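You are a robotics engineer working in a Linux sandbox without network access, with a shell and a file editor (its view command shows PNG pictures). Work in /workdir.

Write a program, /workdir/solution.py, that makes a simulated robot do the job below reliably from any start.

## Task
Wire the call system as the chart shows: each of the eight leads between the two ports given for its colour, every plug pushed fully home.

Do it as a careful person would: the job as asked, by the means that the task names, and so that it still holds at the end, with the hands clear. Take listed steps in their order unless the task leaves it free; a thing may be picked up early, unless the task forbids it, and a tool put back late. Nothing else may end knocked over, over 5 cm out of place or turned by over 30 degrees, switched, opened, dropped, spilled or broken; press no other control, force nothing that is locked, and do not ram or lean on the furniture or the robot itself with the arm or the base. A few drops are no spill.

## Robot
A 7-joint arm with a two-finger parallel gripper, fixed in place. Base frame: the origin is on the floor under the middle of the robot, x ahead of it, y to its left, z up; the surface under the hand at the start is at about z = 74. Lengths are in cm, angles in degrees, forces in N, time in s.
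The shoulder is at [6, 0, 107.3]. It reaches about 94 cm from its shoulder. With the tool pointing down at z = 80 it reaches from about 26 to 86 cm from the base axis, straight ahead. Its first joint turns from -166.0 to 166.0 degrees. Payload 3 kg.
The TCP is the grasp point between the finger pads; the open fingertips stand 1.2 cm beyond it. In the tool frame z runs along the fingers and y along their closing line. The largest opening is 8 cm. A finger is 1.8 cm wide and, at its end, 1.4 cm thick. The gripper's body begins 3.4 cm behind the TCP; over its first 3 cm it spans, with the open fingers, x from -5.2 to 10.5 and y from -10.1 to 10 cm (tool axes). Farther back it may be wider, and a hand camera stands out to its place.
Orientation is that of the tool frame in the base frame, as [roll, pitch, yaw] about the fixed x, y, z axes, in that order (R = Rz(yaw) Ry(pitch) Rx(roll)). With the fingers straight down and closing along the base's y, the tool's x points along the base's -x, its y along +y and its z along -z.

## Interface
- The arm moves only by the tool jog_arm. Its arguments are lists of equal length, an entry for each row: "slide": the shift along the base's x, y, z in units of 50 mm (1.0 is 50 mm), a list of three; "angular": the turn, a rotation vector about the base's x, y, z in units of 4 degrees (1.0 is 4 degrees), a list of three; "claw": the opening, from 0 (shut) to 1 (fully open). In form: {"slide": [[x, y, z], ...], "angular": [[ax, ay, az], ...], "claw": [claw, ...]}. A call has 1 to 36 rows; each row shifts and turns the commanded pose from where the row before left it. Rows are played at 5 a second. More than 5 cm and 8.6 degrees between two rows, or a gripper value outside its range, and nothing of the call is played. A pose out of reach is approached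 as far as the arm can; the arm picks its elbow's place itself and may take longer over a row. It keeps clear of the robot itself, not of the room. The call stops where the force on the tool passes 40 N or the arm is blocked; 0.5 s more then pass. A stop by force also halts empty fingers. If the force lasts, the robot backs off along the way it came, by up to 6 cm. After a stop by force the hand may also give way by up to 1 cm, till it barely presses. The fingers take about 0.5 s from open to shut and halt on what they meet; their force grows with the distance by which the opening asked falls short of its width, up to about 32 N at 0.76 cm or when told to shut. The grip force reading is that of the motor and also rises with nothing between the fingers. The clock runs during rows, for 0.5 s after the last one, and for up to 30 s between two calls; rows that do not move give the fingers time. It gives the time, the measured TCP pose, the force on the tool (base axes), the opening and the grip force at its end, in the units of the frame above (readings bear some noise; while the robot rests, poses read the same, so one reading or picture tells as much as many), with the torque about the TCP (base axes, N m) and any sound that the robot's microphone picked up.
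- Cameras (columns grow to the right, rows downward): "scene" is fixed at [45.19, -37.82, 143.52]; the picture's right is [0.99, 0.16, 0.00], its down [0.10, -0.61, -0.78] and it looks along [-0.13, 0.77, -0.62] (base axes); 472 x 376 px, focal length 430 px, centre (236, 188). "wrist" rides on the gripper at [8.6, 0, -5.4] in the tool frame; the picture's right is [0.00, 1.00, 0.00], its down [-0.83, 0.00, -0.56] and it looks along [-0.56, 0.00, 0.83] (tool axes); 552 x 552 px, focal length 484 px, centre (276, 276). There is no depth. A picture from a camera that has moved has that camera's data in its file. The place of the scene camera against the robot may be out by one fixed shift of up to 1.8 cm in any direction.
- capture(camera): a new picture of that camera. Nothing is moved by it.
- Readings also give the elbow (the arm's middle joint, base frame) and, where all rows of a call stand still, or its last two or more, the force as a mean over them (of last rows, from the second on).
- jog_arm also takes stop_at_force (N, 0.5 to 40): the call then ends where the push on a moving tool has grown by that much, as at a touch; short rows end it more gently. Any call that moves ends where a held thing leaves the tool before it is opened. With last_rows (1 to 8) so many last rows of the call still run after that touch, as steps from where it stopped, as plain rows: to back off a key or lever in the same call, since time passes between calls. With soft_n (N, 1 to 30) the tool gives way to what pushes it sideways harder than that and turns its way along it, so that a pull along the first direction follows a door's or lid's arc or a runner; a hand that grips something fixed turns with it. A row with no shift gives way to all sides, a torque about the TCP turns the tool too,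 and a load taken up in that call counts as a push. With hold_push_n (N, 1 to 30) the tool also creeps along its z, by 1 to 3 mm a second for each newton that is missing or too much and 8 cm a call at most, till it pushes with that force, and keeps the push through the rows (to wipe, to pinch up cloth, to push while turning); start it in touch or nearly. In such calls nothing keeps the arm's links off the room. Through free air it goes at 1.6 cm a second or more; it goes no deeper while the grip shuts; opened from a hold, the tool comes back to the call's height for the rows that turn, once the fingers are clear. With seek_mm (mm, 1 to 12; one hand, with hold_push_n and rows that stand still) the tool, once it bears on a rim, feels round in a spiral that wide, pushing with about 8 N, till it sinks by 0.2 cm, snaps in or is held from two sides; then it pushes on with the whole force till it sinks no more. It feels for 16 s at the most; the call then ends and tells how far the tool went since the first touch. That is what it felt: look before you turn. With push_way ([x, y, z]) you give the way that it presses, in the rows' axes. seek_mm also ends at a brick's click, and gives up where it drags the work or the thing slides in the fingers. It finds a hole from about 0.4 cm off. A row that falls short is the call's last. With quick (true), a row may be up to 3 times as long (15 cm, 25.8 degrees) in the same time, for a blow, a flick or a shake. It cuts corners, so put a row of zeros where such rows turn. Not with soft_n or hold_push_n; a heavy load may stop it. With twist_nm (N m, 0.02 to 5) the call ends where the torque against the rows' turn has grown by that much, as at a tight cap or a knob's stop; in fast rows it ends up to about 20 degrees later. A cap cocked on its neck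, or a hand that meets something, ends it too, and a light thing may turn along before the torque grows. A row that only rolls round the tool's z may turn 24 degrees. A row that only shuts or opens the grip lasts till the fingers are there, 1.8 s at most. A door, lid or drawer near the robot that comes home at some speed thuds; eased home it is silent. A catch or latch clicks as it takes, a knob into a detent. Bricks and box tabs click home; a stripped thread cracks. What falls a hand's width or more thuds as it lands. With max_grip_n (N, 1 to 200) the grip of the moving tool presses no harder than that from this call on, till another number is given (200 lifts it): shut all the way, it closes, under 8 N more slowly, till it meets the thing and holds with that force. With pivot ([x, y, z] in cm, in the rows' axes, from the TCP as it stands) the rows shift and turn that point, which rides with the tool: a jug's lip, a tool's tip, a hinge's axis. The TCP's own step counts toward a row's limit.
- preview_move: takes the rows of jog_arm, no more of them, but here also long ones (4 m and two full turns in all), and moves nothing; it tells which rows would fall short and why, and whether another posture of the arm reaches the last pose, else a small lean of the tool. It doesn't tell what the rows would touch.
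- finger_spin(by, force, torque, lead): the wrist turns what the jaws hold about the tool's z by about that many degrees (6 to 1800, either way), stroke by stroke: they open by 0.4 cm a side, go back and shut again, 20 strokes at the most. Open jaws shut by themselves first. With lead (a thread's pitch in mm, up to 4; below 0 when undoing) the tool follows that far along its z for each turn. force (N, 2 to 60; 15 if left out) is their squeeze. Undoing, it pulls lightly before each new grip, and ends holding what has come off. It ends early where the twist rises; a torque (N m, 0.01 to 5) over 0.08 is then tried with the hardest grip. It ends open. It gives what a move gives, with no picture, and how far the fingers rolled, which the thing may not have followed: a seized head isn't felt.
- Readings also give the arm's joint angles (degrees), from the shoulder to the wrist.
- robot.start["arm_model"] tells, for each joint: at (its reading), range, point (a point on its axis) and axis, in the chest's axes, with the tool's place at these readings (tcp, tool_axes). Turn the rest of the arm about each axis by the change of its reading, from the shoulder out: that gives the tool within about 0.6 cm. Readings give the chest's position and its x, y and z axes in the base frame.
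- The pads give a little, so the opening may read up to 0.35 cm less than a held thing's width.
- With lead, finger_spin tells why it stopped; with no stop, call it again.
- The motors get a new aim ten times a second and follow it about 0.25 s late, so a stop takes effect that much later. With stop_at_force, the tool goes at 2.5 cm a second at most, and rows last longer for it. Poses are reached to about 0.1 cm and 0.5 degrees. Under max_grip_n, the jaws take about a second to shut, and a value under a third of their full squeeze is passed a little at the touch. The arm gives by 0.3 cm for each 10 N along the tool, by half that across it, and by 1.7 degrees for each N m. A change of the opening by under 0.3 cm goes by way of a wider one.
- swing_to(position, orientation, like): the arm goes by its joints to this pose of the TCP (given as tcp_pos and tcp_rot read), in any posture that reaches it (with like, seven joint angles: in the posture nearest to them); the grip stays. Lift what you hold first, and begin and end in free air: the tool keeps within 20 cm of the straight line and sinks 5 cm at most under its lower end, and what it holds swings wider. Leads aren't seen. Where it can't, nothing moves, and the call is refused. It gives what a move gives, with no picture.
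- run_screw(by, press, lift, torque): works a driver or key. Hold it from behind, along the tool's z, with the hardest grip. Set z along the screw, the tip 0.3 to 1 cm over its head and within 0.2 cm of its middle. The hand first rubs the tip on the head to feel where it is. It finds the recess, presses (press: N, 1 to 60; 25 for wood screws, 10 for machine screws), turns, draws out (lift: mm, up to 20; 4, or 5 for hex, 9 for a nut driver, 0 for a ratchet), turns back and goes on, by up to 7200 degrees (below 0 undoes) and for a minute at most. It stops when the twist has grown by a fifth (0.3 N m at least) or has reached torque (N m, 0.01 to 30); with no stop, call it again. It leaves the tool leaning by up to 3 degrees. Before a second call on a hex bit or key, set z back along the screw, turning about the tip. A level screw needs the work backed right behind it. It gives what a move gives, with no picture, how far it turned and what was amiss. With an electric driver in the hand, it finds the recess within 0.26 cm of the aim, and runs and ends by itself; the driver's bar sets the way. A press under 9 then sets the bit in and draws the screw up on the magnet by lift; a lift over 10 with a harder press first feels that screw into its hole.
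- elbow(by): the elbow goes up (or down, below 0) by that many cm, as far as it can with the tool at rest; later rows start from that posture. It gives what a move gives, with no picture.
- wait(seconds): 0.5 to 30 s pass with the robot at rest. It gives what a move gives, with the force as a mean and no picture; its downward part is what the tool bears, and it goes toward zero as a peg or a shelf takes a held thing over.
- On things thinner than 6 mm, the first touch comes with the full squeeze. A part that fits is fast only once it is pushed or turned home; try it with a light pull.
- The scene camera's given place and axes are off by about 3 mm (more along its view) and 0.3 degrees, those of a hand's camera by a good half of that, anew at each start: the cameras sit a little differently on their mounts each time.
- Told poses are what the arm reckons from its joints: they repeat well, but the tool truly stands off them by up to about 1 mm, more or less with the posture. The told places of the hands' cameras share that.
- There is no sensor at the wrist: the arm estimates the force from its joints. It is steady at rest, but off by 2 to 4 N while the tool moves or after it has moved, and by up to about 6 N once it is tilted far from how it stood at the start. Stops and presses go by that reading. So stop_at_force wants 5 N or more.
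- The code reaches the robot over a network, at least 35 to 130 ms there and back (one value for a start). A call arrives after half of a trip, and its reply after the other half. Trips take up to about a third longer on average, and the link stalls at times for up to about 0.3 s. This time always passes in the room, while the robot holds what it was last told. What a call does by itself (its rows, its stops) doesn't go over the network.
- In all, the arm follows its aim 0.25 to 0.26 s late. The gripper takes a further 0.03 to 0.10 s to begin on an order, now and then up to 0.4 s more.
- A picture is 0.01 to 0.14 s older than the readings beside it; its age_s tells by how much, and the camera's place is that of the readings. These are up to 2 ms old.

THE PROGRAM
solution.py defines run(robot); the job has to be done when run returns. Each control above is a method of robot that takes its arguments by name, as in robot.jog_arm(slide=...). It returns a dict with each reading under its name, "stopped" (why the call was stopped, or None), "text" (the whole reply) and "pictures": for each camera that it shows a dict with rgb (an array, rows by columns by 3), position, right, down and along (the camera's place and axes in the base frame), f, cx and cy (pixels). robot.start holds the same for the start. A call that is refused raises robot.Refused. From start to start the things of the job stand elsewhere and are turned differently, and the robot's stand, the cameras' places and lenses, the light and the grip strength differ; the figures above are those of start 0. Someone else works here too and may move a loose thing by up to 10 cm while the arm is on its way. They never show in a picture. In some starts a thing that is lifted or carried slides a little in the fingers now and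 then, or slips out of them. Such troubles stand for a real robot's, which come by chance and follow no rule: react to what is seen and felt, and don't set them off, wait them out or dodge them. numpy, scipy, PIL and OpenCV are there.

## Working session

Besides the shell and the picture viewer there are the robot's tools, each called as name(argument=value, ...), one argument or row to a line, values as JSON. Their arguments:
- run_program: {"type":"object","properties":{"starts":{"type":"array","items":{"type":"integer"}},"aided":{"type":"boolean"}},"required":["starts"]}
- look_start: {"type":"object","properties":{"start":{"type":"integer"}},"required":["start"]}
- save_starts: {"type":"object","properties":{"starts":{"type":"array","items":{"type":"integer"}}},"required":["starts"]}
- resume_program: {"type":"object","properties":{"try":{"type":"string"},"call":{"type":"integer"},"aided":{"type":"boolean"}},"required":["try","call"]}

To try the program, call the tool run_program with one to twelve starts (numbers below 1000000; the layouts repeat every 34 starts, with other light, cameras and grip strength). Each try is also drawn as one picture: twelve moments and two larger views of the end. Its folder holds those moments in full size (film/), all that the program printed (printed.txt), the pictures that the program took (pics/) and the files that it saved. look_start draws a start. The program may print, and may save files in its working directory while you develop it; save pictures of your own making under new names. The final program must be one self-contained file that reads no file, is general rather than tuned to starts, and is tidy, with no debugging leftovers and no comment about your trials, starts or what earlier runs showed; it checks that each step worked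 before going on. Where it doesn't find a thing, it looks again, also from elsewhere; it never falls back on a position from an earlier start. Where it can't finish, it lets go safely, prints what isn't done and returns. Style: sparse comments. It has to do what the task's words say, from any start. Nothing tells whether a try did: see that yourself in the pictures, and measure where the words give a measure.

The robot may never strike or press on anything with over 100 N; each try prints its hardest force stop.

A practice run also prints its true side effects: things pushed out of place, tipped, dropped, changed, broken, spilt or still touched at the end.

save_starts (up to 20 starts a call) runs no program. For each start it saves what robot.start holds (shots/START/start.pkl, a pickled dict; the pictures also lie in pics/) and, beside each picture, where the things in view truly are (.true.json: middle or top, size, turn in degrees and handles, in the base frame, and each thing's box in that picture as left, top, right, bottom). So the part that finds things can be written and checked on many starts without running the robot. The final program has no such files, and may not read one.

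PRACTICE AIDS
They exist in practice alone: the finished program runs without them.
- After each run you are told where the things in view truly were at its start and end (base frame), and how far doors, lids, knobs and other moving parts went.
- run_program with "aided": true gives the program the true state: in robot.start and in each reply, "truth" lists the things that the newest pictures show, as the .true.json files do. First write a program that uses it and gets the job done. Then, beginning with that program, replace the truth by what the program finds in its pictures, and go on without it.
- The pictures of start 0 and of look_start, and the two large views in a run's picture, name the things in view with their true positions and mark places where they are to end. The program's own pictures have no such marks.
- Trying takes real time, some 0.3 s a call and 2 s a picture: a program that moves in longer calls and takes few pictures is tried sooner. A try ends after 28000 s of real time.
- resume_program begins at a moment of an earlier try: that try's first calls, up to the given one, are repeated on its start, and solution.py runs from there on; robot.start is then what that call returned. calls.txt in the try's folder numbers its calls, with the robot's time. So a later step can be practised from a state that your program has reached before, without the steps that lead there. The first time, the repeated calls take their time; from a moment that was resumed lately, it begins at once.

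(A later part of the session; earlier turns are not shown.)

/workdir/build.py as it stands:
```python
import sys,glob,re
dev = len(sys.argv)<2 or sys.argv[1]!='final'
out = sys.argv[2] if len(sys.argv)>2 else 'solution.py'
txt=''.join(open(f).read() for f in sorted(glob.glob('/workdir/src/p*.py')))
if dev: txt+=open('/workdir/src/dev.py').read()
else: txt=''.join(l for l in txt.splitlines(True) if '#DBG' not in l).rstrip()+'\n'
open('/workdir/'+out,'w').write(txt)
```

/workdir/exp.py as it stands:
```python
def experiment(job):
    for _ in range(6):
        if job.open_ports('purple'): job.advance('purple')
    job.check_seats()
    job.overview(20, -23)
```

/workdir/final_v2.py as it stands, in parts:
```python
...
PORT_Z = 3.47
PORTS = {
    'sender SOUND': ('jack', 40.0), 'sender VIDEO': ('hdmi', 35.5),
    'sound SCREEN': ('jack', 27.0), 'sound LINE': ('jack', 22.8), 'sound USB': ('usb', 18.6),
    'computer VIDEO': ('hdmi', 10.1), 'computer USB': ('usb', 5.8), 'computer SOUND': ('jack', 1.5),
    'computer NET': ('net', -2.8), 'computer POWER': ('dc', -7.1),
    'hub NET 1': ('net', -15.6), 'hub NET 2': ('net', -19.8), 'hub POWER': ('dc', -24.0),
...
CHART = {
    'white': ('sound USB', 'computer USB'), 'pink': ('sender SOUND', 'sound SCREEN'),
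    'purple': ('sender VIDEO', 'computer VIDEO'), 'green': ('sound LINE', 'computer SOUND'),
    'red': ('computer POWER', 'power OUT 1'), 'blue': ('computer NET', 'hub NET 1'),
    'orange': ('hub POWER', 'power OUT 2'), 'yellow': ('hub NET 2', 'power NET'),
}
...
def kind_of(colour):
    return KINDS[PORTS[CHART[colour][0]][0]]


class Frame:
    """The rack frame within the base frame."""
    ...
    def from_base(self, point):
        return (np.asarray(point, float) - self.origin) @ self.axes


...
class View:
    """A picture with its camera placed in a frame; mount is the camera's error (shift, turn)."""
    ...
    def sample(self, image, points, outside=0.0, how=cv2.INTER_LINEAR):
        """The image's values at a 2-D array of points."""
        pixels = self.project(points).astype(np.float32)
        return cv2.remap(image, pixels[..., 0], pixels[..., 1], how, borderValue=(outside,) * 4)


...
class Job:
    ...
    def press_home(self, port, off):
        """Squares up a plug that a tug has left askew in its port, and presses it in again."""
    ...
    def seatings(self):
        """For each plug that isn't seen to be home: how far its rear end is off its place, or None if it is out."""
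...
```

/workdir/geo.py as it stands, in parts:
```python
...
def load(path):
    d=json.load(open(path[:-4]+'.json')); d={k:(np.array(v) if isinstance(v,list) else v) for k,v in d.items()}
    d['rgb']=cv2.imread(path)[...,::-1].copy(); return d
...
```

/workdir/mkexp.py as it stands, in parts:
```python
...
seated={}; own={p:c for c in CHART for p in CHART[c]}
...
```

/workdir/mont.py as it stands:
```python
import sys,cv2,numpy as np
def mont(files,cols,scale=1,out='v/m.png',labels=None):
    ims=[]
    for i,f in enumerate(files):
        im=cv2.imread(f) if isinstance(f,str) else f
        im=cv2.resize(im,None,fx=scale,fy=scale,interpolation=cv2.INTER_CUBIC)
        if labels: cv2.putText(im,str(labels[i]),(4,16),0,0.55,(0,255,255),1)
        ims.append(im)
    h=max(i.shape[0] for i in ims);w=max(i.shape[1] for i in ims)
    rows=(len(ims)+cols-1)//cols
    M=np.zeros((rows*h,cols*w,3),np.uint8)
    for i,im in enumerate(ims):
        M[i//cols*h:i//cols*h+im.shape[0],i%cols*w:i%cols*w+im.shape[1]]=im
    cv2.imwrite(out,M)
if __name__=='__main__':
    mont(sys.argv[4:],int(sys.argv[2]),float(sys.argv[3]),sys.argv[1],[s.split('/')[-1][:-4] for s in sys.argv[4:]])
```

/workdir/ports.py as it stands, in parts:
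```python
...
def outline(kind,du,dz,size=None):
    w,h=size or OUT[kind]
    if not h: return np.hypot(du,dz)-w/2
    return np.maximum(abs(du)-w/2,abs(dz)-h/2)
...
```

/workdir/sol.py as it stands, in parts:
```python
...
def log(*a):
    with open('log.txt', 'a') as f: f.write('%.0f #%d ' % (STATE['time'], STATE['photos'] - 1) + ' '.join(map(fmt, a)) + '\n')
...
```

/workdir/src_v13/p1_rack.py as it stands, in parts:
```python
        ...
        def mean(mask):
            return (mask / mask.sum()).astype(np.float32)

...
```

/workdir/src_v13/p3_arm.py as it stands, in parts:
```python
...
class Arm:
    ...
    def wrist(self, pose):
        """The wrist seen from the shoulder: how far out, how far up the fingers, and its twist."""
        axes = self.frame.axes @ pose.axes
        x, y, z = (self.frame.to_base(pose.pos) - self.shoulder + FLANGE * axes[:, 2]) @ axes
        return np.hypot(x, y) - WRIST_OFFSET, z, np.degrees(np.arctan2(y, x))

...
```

```bash
cd /workdir; sed -n 221,233p runs/051_start414/log.txt | cut -c1-200; cat > z.py <<'E'
import glob,cv2,numpy as np,sys
from mont import mont
ims=[];lab=[]
for a in sys.argv[1:]:
    s,k=a.split(':')
    fs=sorted(glob.glob('runs/%s/pics/*wrist.png'%s),key=lambda f:int(f.split('/')[-1].split('_')[0]))[1:]
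    f=fs[int(k)]
    im=cv2.imread(f); im=(im*(170/np.percentile(im,80))).clip(0,255).astype(np.uint8)
    ims.append(im[0:300]); lab.append(a+' '+f.split('/')[-1])
mont(ims,2,1.5,'v/a.png',lab)
E
python3 z.py 042_start112:149 042_start112:150 051_start414:207 051_start414:220 051_start413:451 042_start109:330 049_start193:110 051_start410:113
```

```text
1313 #207 seat sound SCREEN [-0.27 0.03 -0.05] [-0.17 0.54] 0.82 
1316 #209 seat sound SCREEN [-0.23 0.02 -0.03] [-0.29 0.14] 0.83 
1319 #211 seat sender VIDEO [0.04 -0.11 -0.04] [1.85 1.07] 0.96 
1321 #212 seat sender SOUND [-0.07 -0.04 0.19] [1.23 -2.87] 0.88 
1321 #212 PRESS computer VIDEO
1328 #215 grip 0.11 rel [-0.45 0.00 0.97] skew 0.00 gap 2.52 lean 6 entry [0.00 0.00]
1337 #215 take 1.94 [0.05 0.02 0.00] (-2.90 -0.30 -1.00)
1340 #215 pressed [-1.72 10.15 4.45] (-13.20 -13.80 7.00) None
1354 #217 seat sender SOUND [-0.04 -0.02 0.18] [1.05 -1.42] 0.89 
1356 #218 seat sender VIDEO [0.07 -0.11 -0.05] [1.86 0.27] 0.96 
1359 #220 seat sound SCREEN [-0.22 0.02 -0.00] [-0.27 0.37] 0.84 
1361 #221 seat sound LINE [-0.01 -0.00 -0.06] [-0.13 2.39] 0.83 
1362 #222 seat sound USB [-0.01 -0.01 0.13] [0.81 -3.95] 0.87 
```

View /workdir/v/a.png

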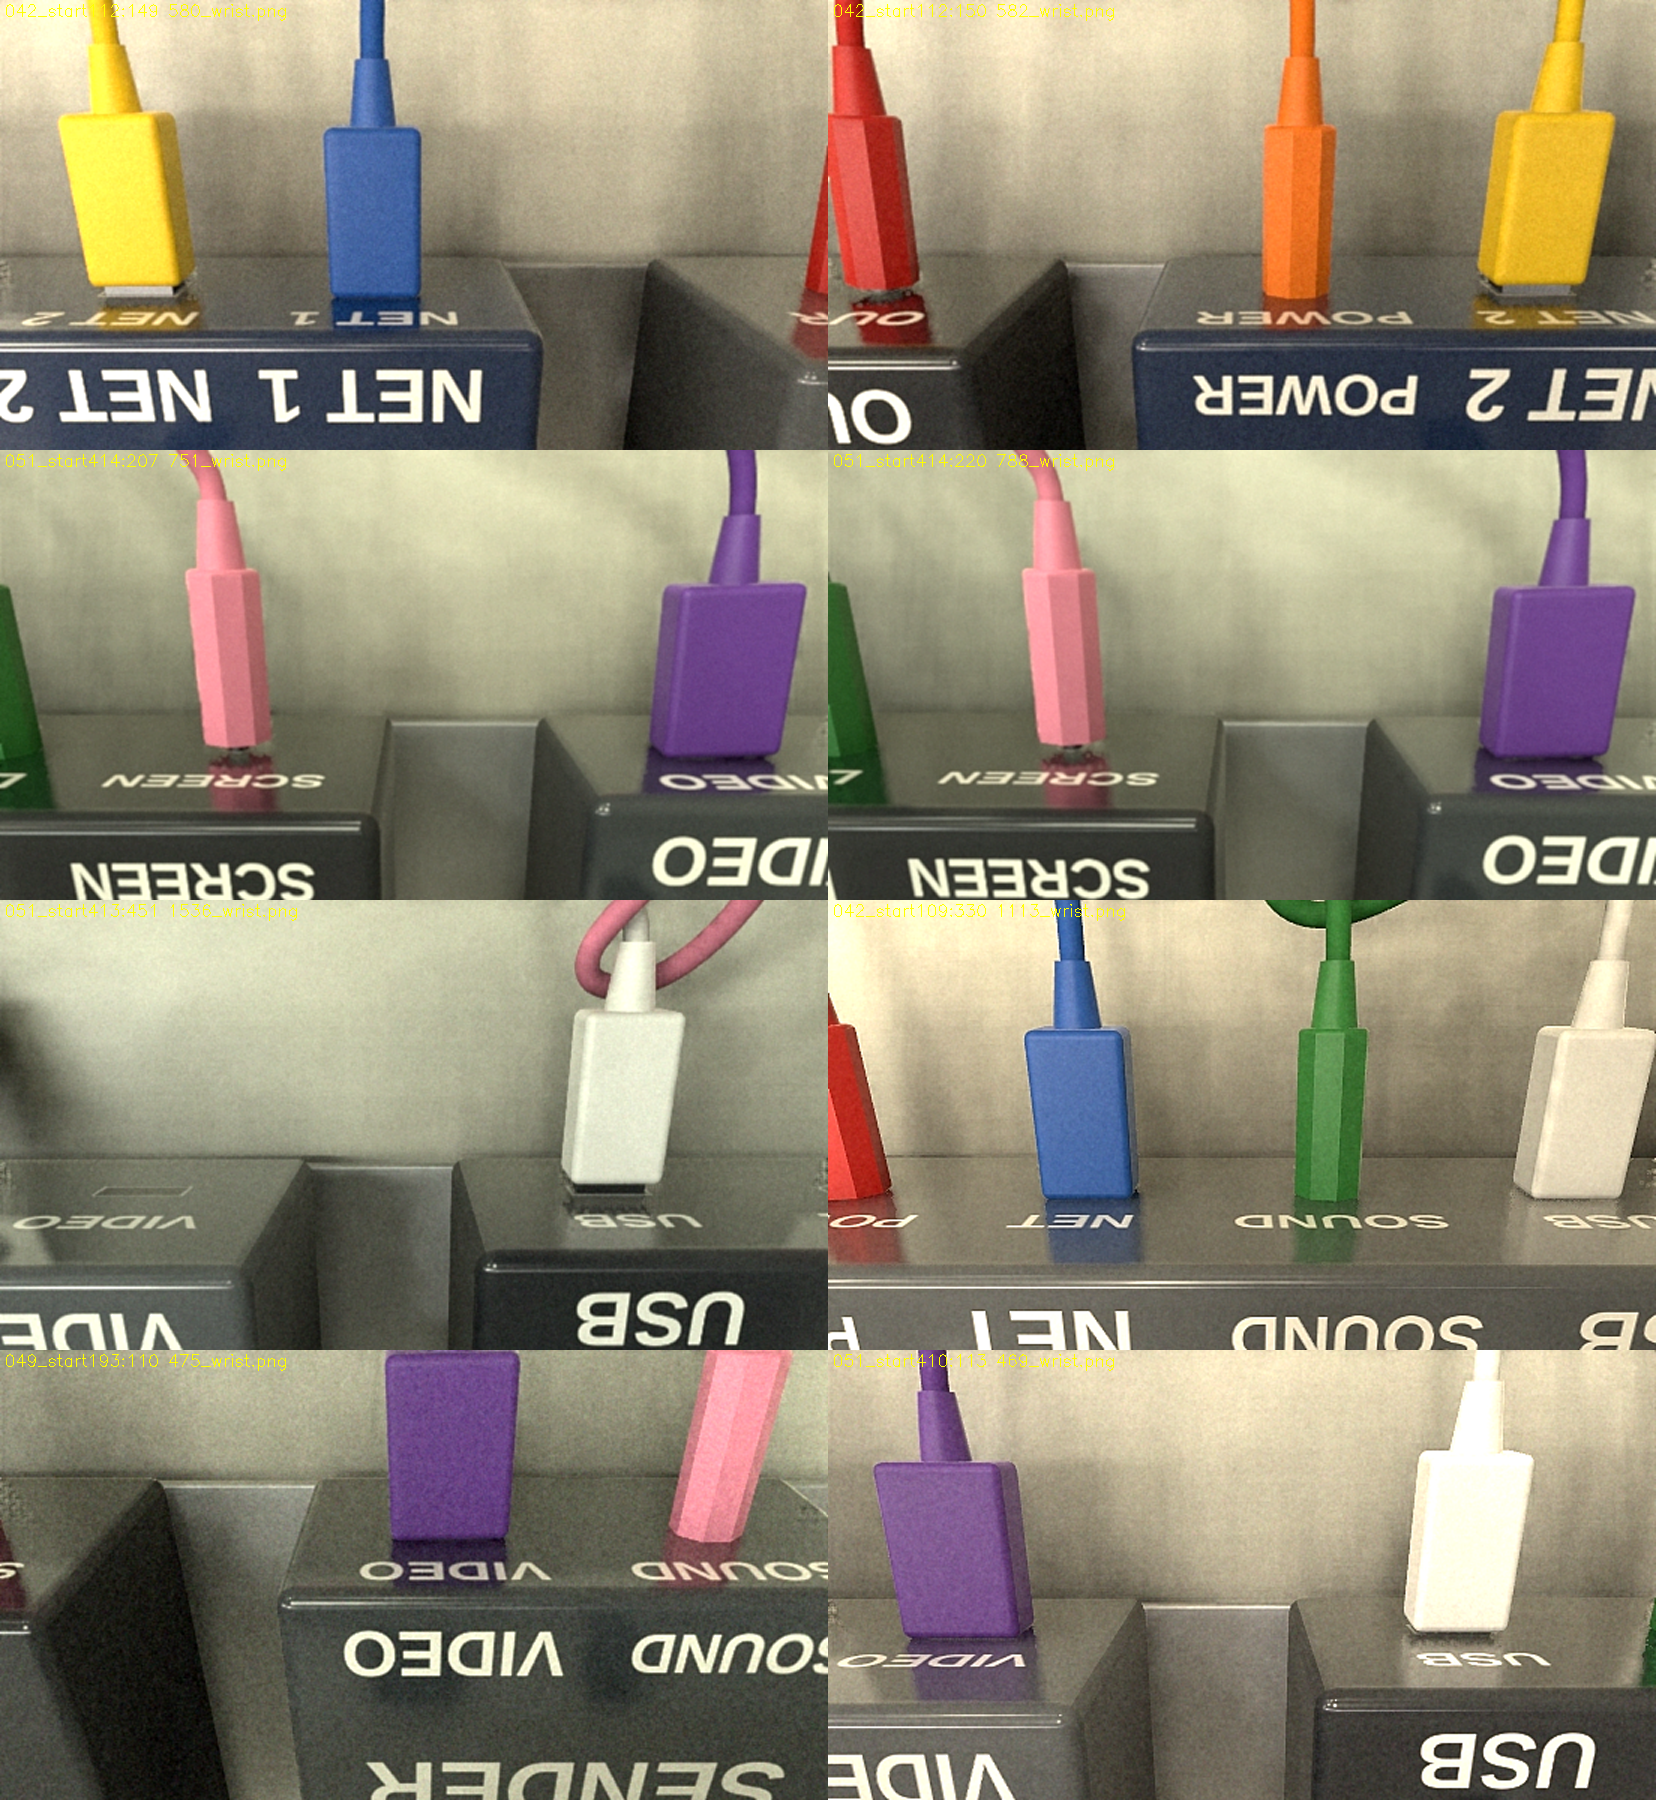

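```bash
cd /workdir; diff -r src src_v13 && echo src_is_v13
cat > strips.py <<'E'
import glob,re,json,pickle,numpy as np,cv2
from final_v2 import *
own={p:c for c in CHART for p in CHART[c]}
out=[]
for d in sorted(glob.glob('runs/04[279]_*')+glob.glob('runs/048*')+glob.glob('runs/051_*')):
    try: L=open(d+'/log.txt').read().splitlines(); ev=pickle.load(open(d+'/events.pkl','rb'))
    except: continue
    o,yaw,m,tb=[e for e in ev if e[0]=='rig'][-1][2]; fr=Frame(o[0],o[1],yaw,o[2])
    fs=sorted(glob.glob(d+'/pics/*wrist.png'),key=lambda f:int(f.split('/')[-1].split('_')[0]))[1:]
    meta=[json.load(open(f[:-3]+'json')) for f in fs]
    ys=np.array([fr.from_base(j['position']) for j in meta]); prev=None
    for l in L:
        g=re.match(r'\d+ #(\d+) seat (.+?) \[(.+?)\] \[(.+?)\] ([\d.]+)',l)
        if not g: prev=None; continue
        k,port=int(g[1]),g[2]; y=PORTS[port][1]; second=prev==port; prev=port
        views=[]
        for want in ((y-3,y+3) if second else (y//5*5,y//5*5+5)):
            c=[i for i in range(max(k-8,0),k+1) if abs(ys[i,1]-want)<0.35]
            if not c: continue
            i=c[-1]; pic=dict(meta[i],rgb=cv2.imread(fs[i])[...,::-1].copy()); v=View(pic,fr,m)
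            X,Y=np.meshgrid(np.arange(-1.0,0.801,0.02),np.arange(-1.0,1.001,0.02),indexing='ij')
            P=np.stack([X,Y+y,np.full_like(X,PORT_Z+kind_of(own[port]).height/2)],-1)
            views.append((v.sample(pic['rgb'],P),v.pos,fs[i]))
        out.append(dict(run=d,k=k,port=port,colour=own[port],second=second,off=np.array(g[3].split(),float),ang=np.array(g[4].split(),float),q=float(g[5]),views=views,table=tb))
pickle.dump(out,open('strips.pkl','wb')); print(len(out),sum(len(o['views'])==2 for o in out))
E
(python3 strips.py > strips.log 2>&1 &)
cat > exp_gap.py <<'E'
def experiment(job):
    for port, off in (('hub NET 2', [-0.2, 0, 0]), ('power OUT 1', [-0.16, 0.19, 0])):
        job.press_home(port, np.array(off))
    keep = dict(job.seated)
    for port in list(job.seated):
        if PORTS[port][1] > -10: del job.seated[port]
    log(job.seatings())
E
python3 mkexp.py 042_start112 9999 exp_gap.py
```

```text
src_is_v13
['541', '1156.2', 's', 'jog_arm'] 16
```

resume_program(
  try="042_start112",
  call=541,
)

```text
start 112: the program ran to its end; ended at 1223 s after 43 calls; force stops 0; side effects: none; picture: runs/062_start112/film.png
truly, at the start (base frame, cm): white lead middle [-6.4, 51.9, 74.2]; white plug middle [2.2, 60.2, 74.6], turned -56.0 degrees; white plug middle [4.7, 56.6, 74.6], turned -56.0 degrees; pink lead middle [3.2, 51.6, 74.3]; pink plug middle [12.3, 60.1, 74.6], turned -62.0 degrees; pink plug middle [14.4, 56.2, 74.6], turned -62.0 degrees; purple lead middle [15.9, 38.3, 74.3]; purple plug middle [19.1, 49.9, 74.6], turned -26.0 degrees; purple plug middle [23.1, 47.9, 74.6], turned -27.0 degrees; green lead middle [25.2, 39.9, 74.3]; green plug middle [32.6, 49.9, 74.6], turned -48.0 degrees; green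 plug middle [35.4, 46.5, 74.6], turned -48.0 degrees; red lead middle [24.9, 31.1, 74.3]; red plug middle [33.9, 39.0, 74.6], turned -60.0 degrees; red plug middle [36.2, 35.2, 74.6], turned -60.0 degrees; blue lead middle [39.1, 21.3, 74.4]
truly, at the end (base frame, cm): white lead middle [23.7, 48.8, 75.8]; white plug middle [27.3, 61.4, 77.5], turned -45.0 degrees; white plug middle [36.3, 52.3, 77.5], turned -45.0 degrees; pink lead middle [9.2, 63.4, 75.4]; pink plug middle [12.3, 76.6, 77.5], turned -45.0 degrees; pink plug middle [21.5, 67.5, 77.5], turned -45.0 degrees; purple lead middle [17.5, 57.4, 75.8]; purple plug middle [15.3, 73.3, 77.5], turned -45.0 degrees; purple plug middle [33.2, 55.3, 77.5], turned -46.0 degrees; green lead middle [24.4, 49.4, 75.8]; green plug middle [24.5, 64.5, 77.5], turned -45.0 degrees; green plug middle [39.5, 49.4, 77.5], turned -45.0 degrees; red lead middle [46.7, 27.6, 76.0]; red plug middle [45.5, 43.1, 77.5], turned -42.0 degrees; red plug middle [62.7, 25.9, 77.5], turned -45.0 degrees; blue lead middle [38.7, 33.7, 75.8]
```

```bash
cd /workdir; cp final_v2.py solution.py; cat strips.log; cut -c1-170 runs/062_start112/log.txt | grep -v SEATED; n=$(ls runs/062_start112/pics/*wrist.png | wc -l); echo $n; python3 z.py 062_start112:-5 062_start112:-4 062_start112:-3 062_start112:-2
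```

```text
1336 1303
0 #-1 calibrated [0.03 0.17 0.00]
0 #-1 PRESS hub NET 2
1164 #2 grip 0.00 rel [-0.45 0.00 0.97] skew 0.00 gap 2.58 lean 6 entry [0.00 0.00]
1173 #2 take 1.52 [0.03 0.04 -0.03] (0.50 -0.80 1.70)
1176 #2 pressed [-1.83 -19.76 4.40] (-9.40 -13.50 8.30) None
1185 #2 PRESS power OUT 1
1190 #5 grip 0.00 rel [-0.46 0.00 1.01] skew 0.00 gap 2.11 lean 6 entry [0.00 0.00]
1200 #5 take 1.09 [0.03 -0.01 0.03] (0.60 0.10 2.60)
1203 #5 pressed [-1.80 -31.53 4.52] (-12.40 -10.70 8.90) None
1216 #7 seat power NET [-0.04 0.15 -0.03] [-2.92 0.92] 0.88 
1216 #7 seat power OUT 2 [-0.11 0.01 -0.01] [0.07 0.36] 0.82 
1218 #8 seat power OUT 1 [-0.03 -0.01 -0.05] [0.26 0.91] 0.84 
1221 #10 seat hub POWER [-0.03 -0.02 0.05] [0.23 2.05] 0.83 
1222 #11 seat hub NET 2 [-0.01 -0.02 -0.02] [0.25 2.11] 0.87 
1222 #11 seat hub NET 1 [0.06 -0.04 0.00] [0.10 1.01] 0.87 
1222 #11 {}
12
```

View /workdir/v/a.png

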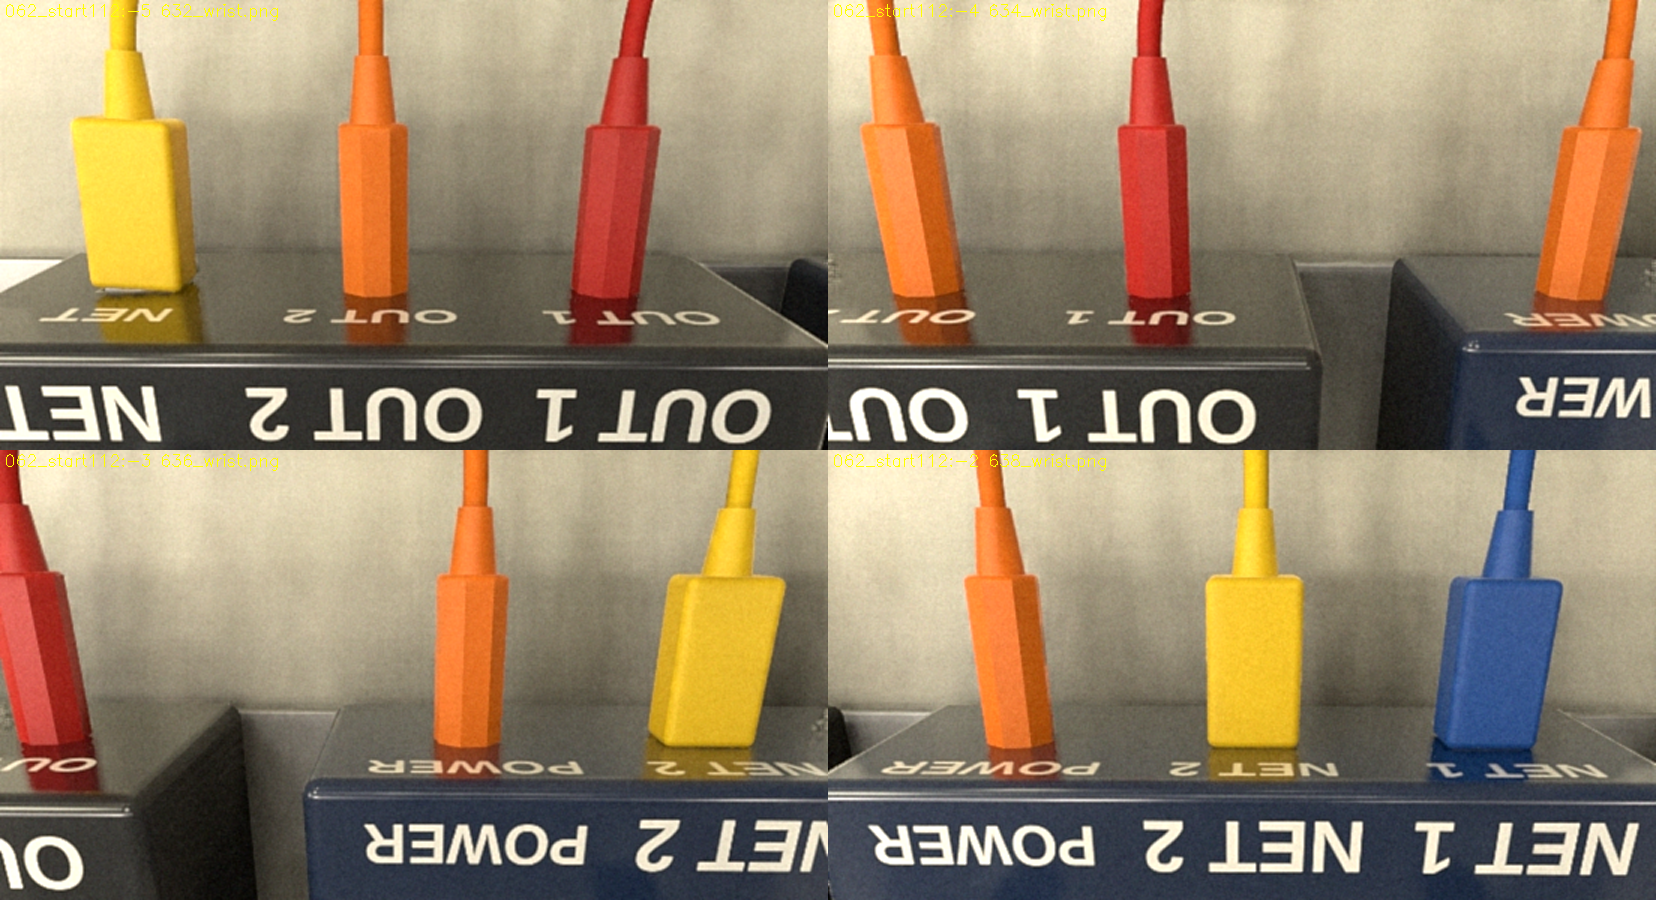

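```bash
cd /workdir; cat > gap1.py <<'E'
import pickle,numpy as np,cv2
from scipy.ndimage import gaussian_filter1d
from mont import mont
S=[s for s in pickle.load(open('strips.pkl','rb')) if len(s['views'])==2 and s['q']>0.55 and abs(s['off'][1])<0.6]
X=np.arange(-1.0,0.801,0.02)
def nose(strip):
    p=strip[:,40:61].astype(float).mean(1)
    own=np.median(p[(X>-0.8)&(X<-0.45)],0)
    d=np.linalg.norm(p-own,axis=1)/np.linalg.norm(own)
    g=gaussian_filter1d(d,1.5,order=1); g[(X<-0.45)|(X>0.25)]=0
    i=g.argmax(); 
    return X[i]+0.02*0.5*(g[i-1]-g[i+1])/(g[i-1]-2*g[i]+g[i+1]-1e-12)
for s in S: s['n']=np.array([nose(v[0]) for v in s['views']]); s['m']=s['n'].mean()
print(len(S))
for p in sorted({s['port'] for s in S}):
    x=np.array([s['m'] for s in S if s['port']==p]); dd=np.array([abs(np.diff(s['n'])[0]) for s in S if s['port']==p]); print('%-15s'%p,len(x),np.percentile(x,[0,5,25,50,75,95,100]).round(3),'diff',np.percentile(dd,[50,95]).round(3))
runs={r:np.median([s['m'] for s in S if s['run']==r]) for r in {s['run'] for s in S}}
print(np.percentile(list(runs.values()),[0,10,50,90,100]).round(3))
S.sort(key=lambda s:s['m'])
ims=[];lab=[]
for s in S[:96]:
    im=np.hstack([v[0][15:80] for v in s['views']])[...,::-1]; im=(im*(220/np.percentile(im,97))).clip(0,255).astype(np.uint8)
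    ims.append(np.vstack([np.zeros((16,im.shape[1],3),np.uint8),im])); lab.append('%s n%.2f r%.2f'%(s['run'][-3:],s['m'],s['off'][0]))
mont(ims,8,1.0,'v/a.png',lab)
E
python3 gap1.py
```

```text
1279
computer NET    81 [-0.141 -0.07  -0.055 -0.036  0.057  0.09   0.236] diff [0.03  0.335]
computer POWER  84 [-0.075 -0.059  0.021  0.043  0.06   0.079  0.237] diff [0.014 0.043]
computer SOUND  83 [-0.249 -0.006  0.045  0.061  0.133  0.161  0.238] diff [0.023 0.212]
computer USB    78 [-0.272 -0.067 -0.031 -0.023 -0.012  0.01   0.021] diff [0.013 0.035]
computer VIDEO  73 [-0.351 -0.11  -0.076 -0.061 -0.045 -0.023  0.095] diff [0.019 0.1  ]
hub NET 1       81 [-0.181 -0.1   -0.068 -0.049 -0.024 -0.008  0.029] diff [0.015 0.056]
hub NET 2       81 [-0.11  -0.082 -0.041 -0.026 -0.011  0.005  0.018] diff [0.015 0.048]
hub POWER       81 [-0.053 -0.005  0.029  0.05   0.064  0.087  0.116] diff [0.008 0.029]
power NET       82 [-0.1   -0.062 -0.046 -0.026 -0.01   0.013  0.068] diff [0.013 0.053]
power OUT 1     84 [-0.242 -0.087  0.023  0.046  0.06   0.087  0.103] diff [0.013 0.041]
power OUT 2     82 [-0.084 -0.015  0.027  0.051  0.067  0.082  0.13 ] diff [0.014 0.037]
sender SOUND    75 [-0.05  -0.016  0.025  0.046  0.058  0.088  0.115] diff [0.016 0.046]
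sender VIDEO    79 [-0.295 -0.22  -0.068 -0.044 -0.022 -0.     0.01 ] diff [0.024 0.056]
sound LINE      80 [-0.019  0.018  0.039  0.054  0.068  0.081  0.094] diff [0.012 0.035]
sound SCREEN    77 [-0.179 -0.043  0.035  0.052  0.062  0.086  0.095] diff [0.014 0.033]
sound USB       78 [-0.251 -0.111 -0.044 -0.025 -0.009  0.007  0.017] diff [0.013 0.033]
[-0.031 -0.017  0.007  0.031  0.065]
```

View /workdir/v/a.png

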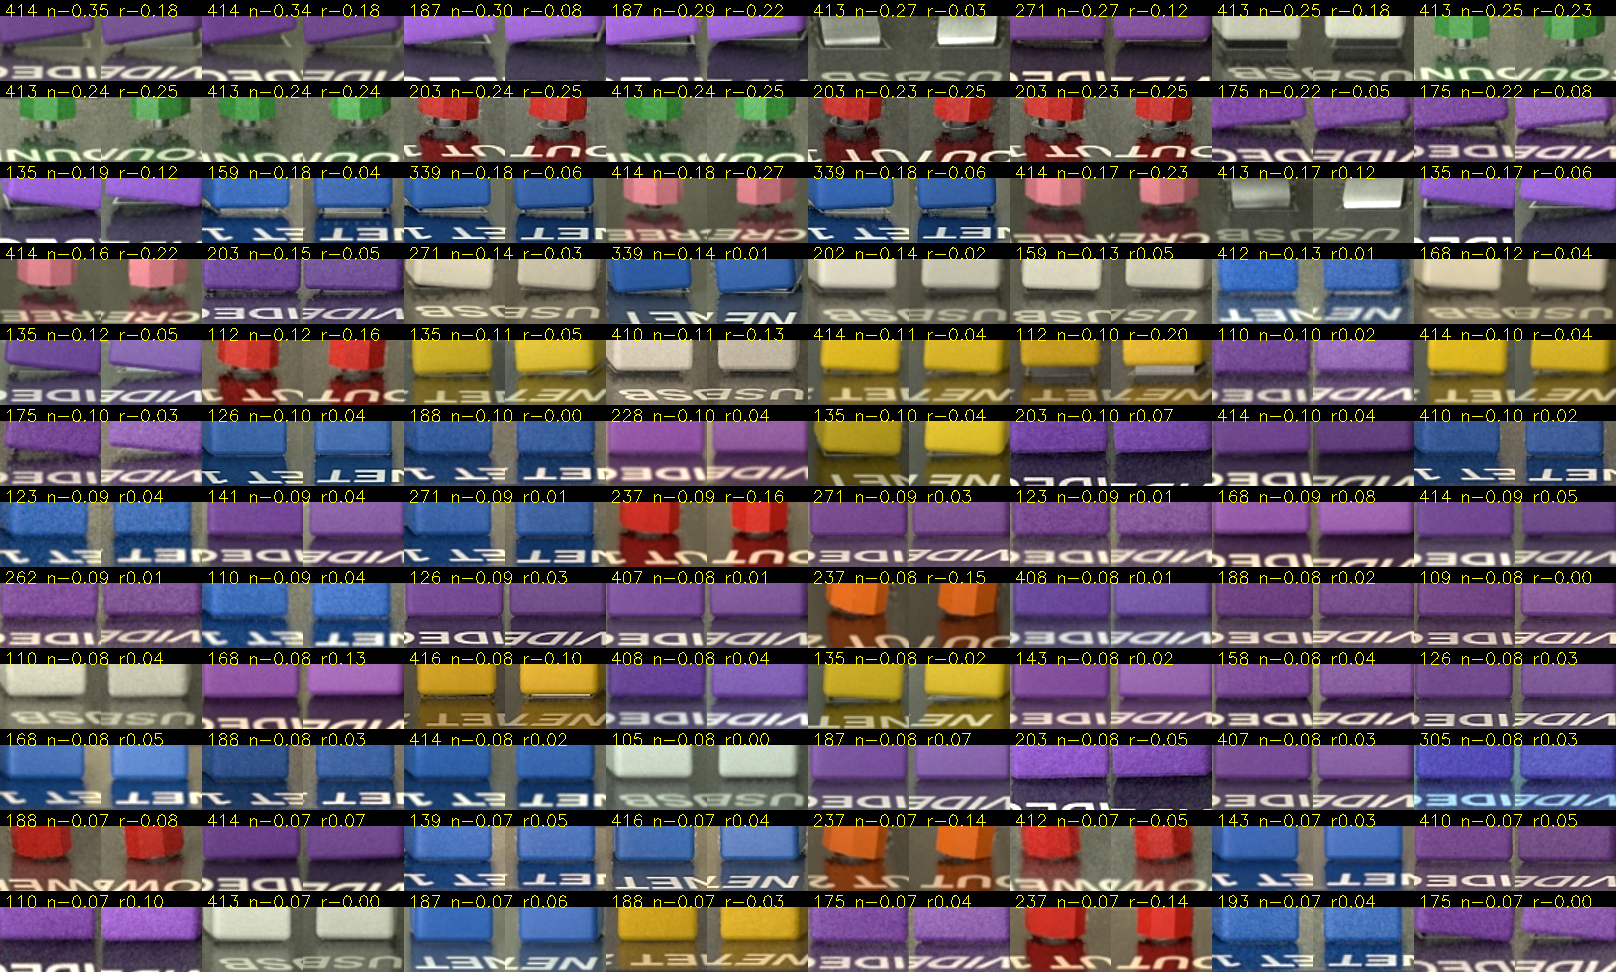

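```bash
cd /workdir; cat > gap2.py <<'E'
import pickle,numpy as np,cv2
from final_v2 import kind_of
from mont import mont
S=[s for s in pickle.load(open('strips.pkl','rb')) if len(s['views'])==2 and s['q']>0.55 and abs(s['off'][1])<0.6]
X=np.arange(-1.0,0.801,0.02)
def nose(strip):
    k=(X>-0.81)&(X<0.19); x=X[k]
    p=strip[k,40:61].astype(float).mean(1)
    own=np.median(p[x<-0.45],0)
    d=np.linalg.norm(p-own,axis=1)/np.linalg.norm(own)
    d[x<-0.45]=0
    return x[np.argmax(d>min(0.5*d.max(),0.25))]
for s in S: s['n']=np.array([nose(v[0]) for v in s['views']]); s['m']=s['n'].mean(); s['box']=kind_of(s['colour']).outline[1]>0
for p in sorted({s['port'] for s in S}):
    x=np.array([s['m'] for s in S if s['port']==p]); dd=np.array([abs(np.diff(s['n'])[0]) for s in S if s['port']==p]); print('%-15s'%p,len(x),np.percentile(x,[0,5,25,50,75,95,100]).round(3),'diff',np.percentile(dd,[50,95]).round(3))
b={k:np.median([s['m'] for s in S if s['box']==k]) for k in (True,False)}; print(b)
for s in S: s['g']=s['m']-b[s['box']]
runs={r:np.median([s['g'] for s in S if s['run']==r]) for r in {s['run'] for s in S}}
print(np.percentile(list(runs.values()),[0,10,50,90,100]).round(3))
U={}
for s in S: U.setdefault((s['run'],s['port'],round(s['off'][1]/0.15)),s)
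U=list({(s['run'],s['port']):s for s in S}.values())
for t in (0.06,0.07,0.08,0.09,0.1,0.12): print(t,sum(s['g']<-t for s in U),len({s['run'] for s in U if s['g']<-t}))
U.sort(key=lambda s:s['g'])
ims=[];lab=[]
for s in U[:48]:
    im=np.hstack([v[0][15:80] for v in s['views']])[...,::-1]; im=(im*(220/np.percentile(im,97))).clip(0,255).astype(np.uint8)
    ims.append(np.vstack([np.zeros((12,im.shape[1],3),np.uint8),im])); lab.append('%s g%.2f r%.2f y%.2f z%.2f'%(s['run'][-3:],s['g'],*s['off']))
mont(ims,6,1.4,'v/a.png',lab)
for i in (1,2): print(np.percentile([s['off'][i] for s in U],[0,1,2,5,50,95,98,99,100]).round(2))
E
python3 gap2.py
```

```text
computer NET    81 [-0.13 -0.09 -0.07 -0.05 -0.03 -0.01  0.  ] diff [0.02 0.06]
computer POWER  84 [-0.08  -0.048  0.03   0.04   0.06   0.08   0.09 ] diff [0.02 0.04]
computer SOUND  83 [-0.22   0.011  0.04   0.05   0.06   0.08   0.11 ] diff [0.02 0.04]
computer USB    78 [-0.38  -0.071 -0.03  -0.02  -0.01   0.01   0.02 ] diff [0.02 0.04]
computer VIDEO  73 [-0.33  -0.158 -0.08  -0.06  -0.04  -0.02  -0.02 ] diff [0.02 0.06]
hub NET 1       81 [-0.17 -0.1  -0.07 -0.05 -0.03 -0.02  0.  ] diff [0.02 0.04]
hub NET 2       81 [-0.22 -0.11 -0.05 -0.04 -0.02 -0.01  0.01] diff [0.02 0.04]
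hub POWER       81 [-0.05  0.    0.04  0.06  0.07  0.09  0.12] diff [0.   0.04]
power NET       82 [-0.1  -0.08 -0.06 -0.04 -0.02  0.    0.06] diff [0.02  0.059]
power OUT 1     84 [-0.25  -0.087  0.03   0.05   0.07   0.09   0.1  ] diff [0.02 0.04]
power OUT 2     82 [-0.09  -0.009  0.03   0.06   0.07   0.09   0.14 ] diff [0.02 0.04]
sender SOUND    75 [-0.05  -0.013  0.03   0.05   0.06   0.09   0.11 ] diff [0.02 0.06]
sender VIDEO    79 [-0.3   -0.221 -0.085 -0.06  -0.04  -0.02  -0.01 ] diff [0.02 0.06]
sound LINE      80 [-0.01  0.02  0.05  0.06  0.07  0.09  0.1 ] diff [0.02 0.04]
sound SCREEN    77 [-0.17 -0.04  0.04  0.06  0.07  0.09  0.1 ] diff [0.02 0.04]
sound USB       78 [-0.26  -0.123 -0.047 -0.03  -0.01   0.002  0.01 ] diff [0.02 0.04]
{True: np.float64(-0.03999999999999915), False: np.float64(0.05000000000000093)}
[-0.04 -0.02  0.    0.02  0.04]
0.06 46 26
0.07 28 19
0.08 23 17
0.09 22 16
0.1 16 13
0.12 10 9
[-0.19 -0.15 -0.12 -0.08 -0.01  0.06  0.1   0.13  0.2 ]
[-0.22 -0.16 -0.15 -0.11  0.    0.14  0.18  0.22  0.3 ]
```

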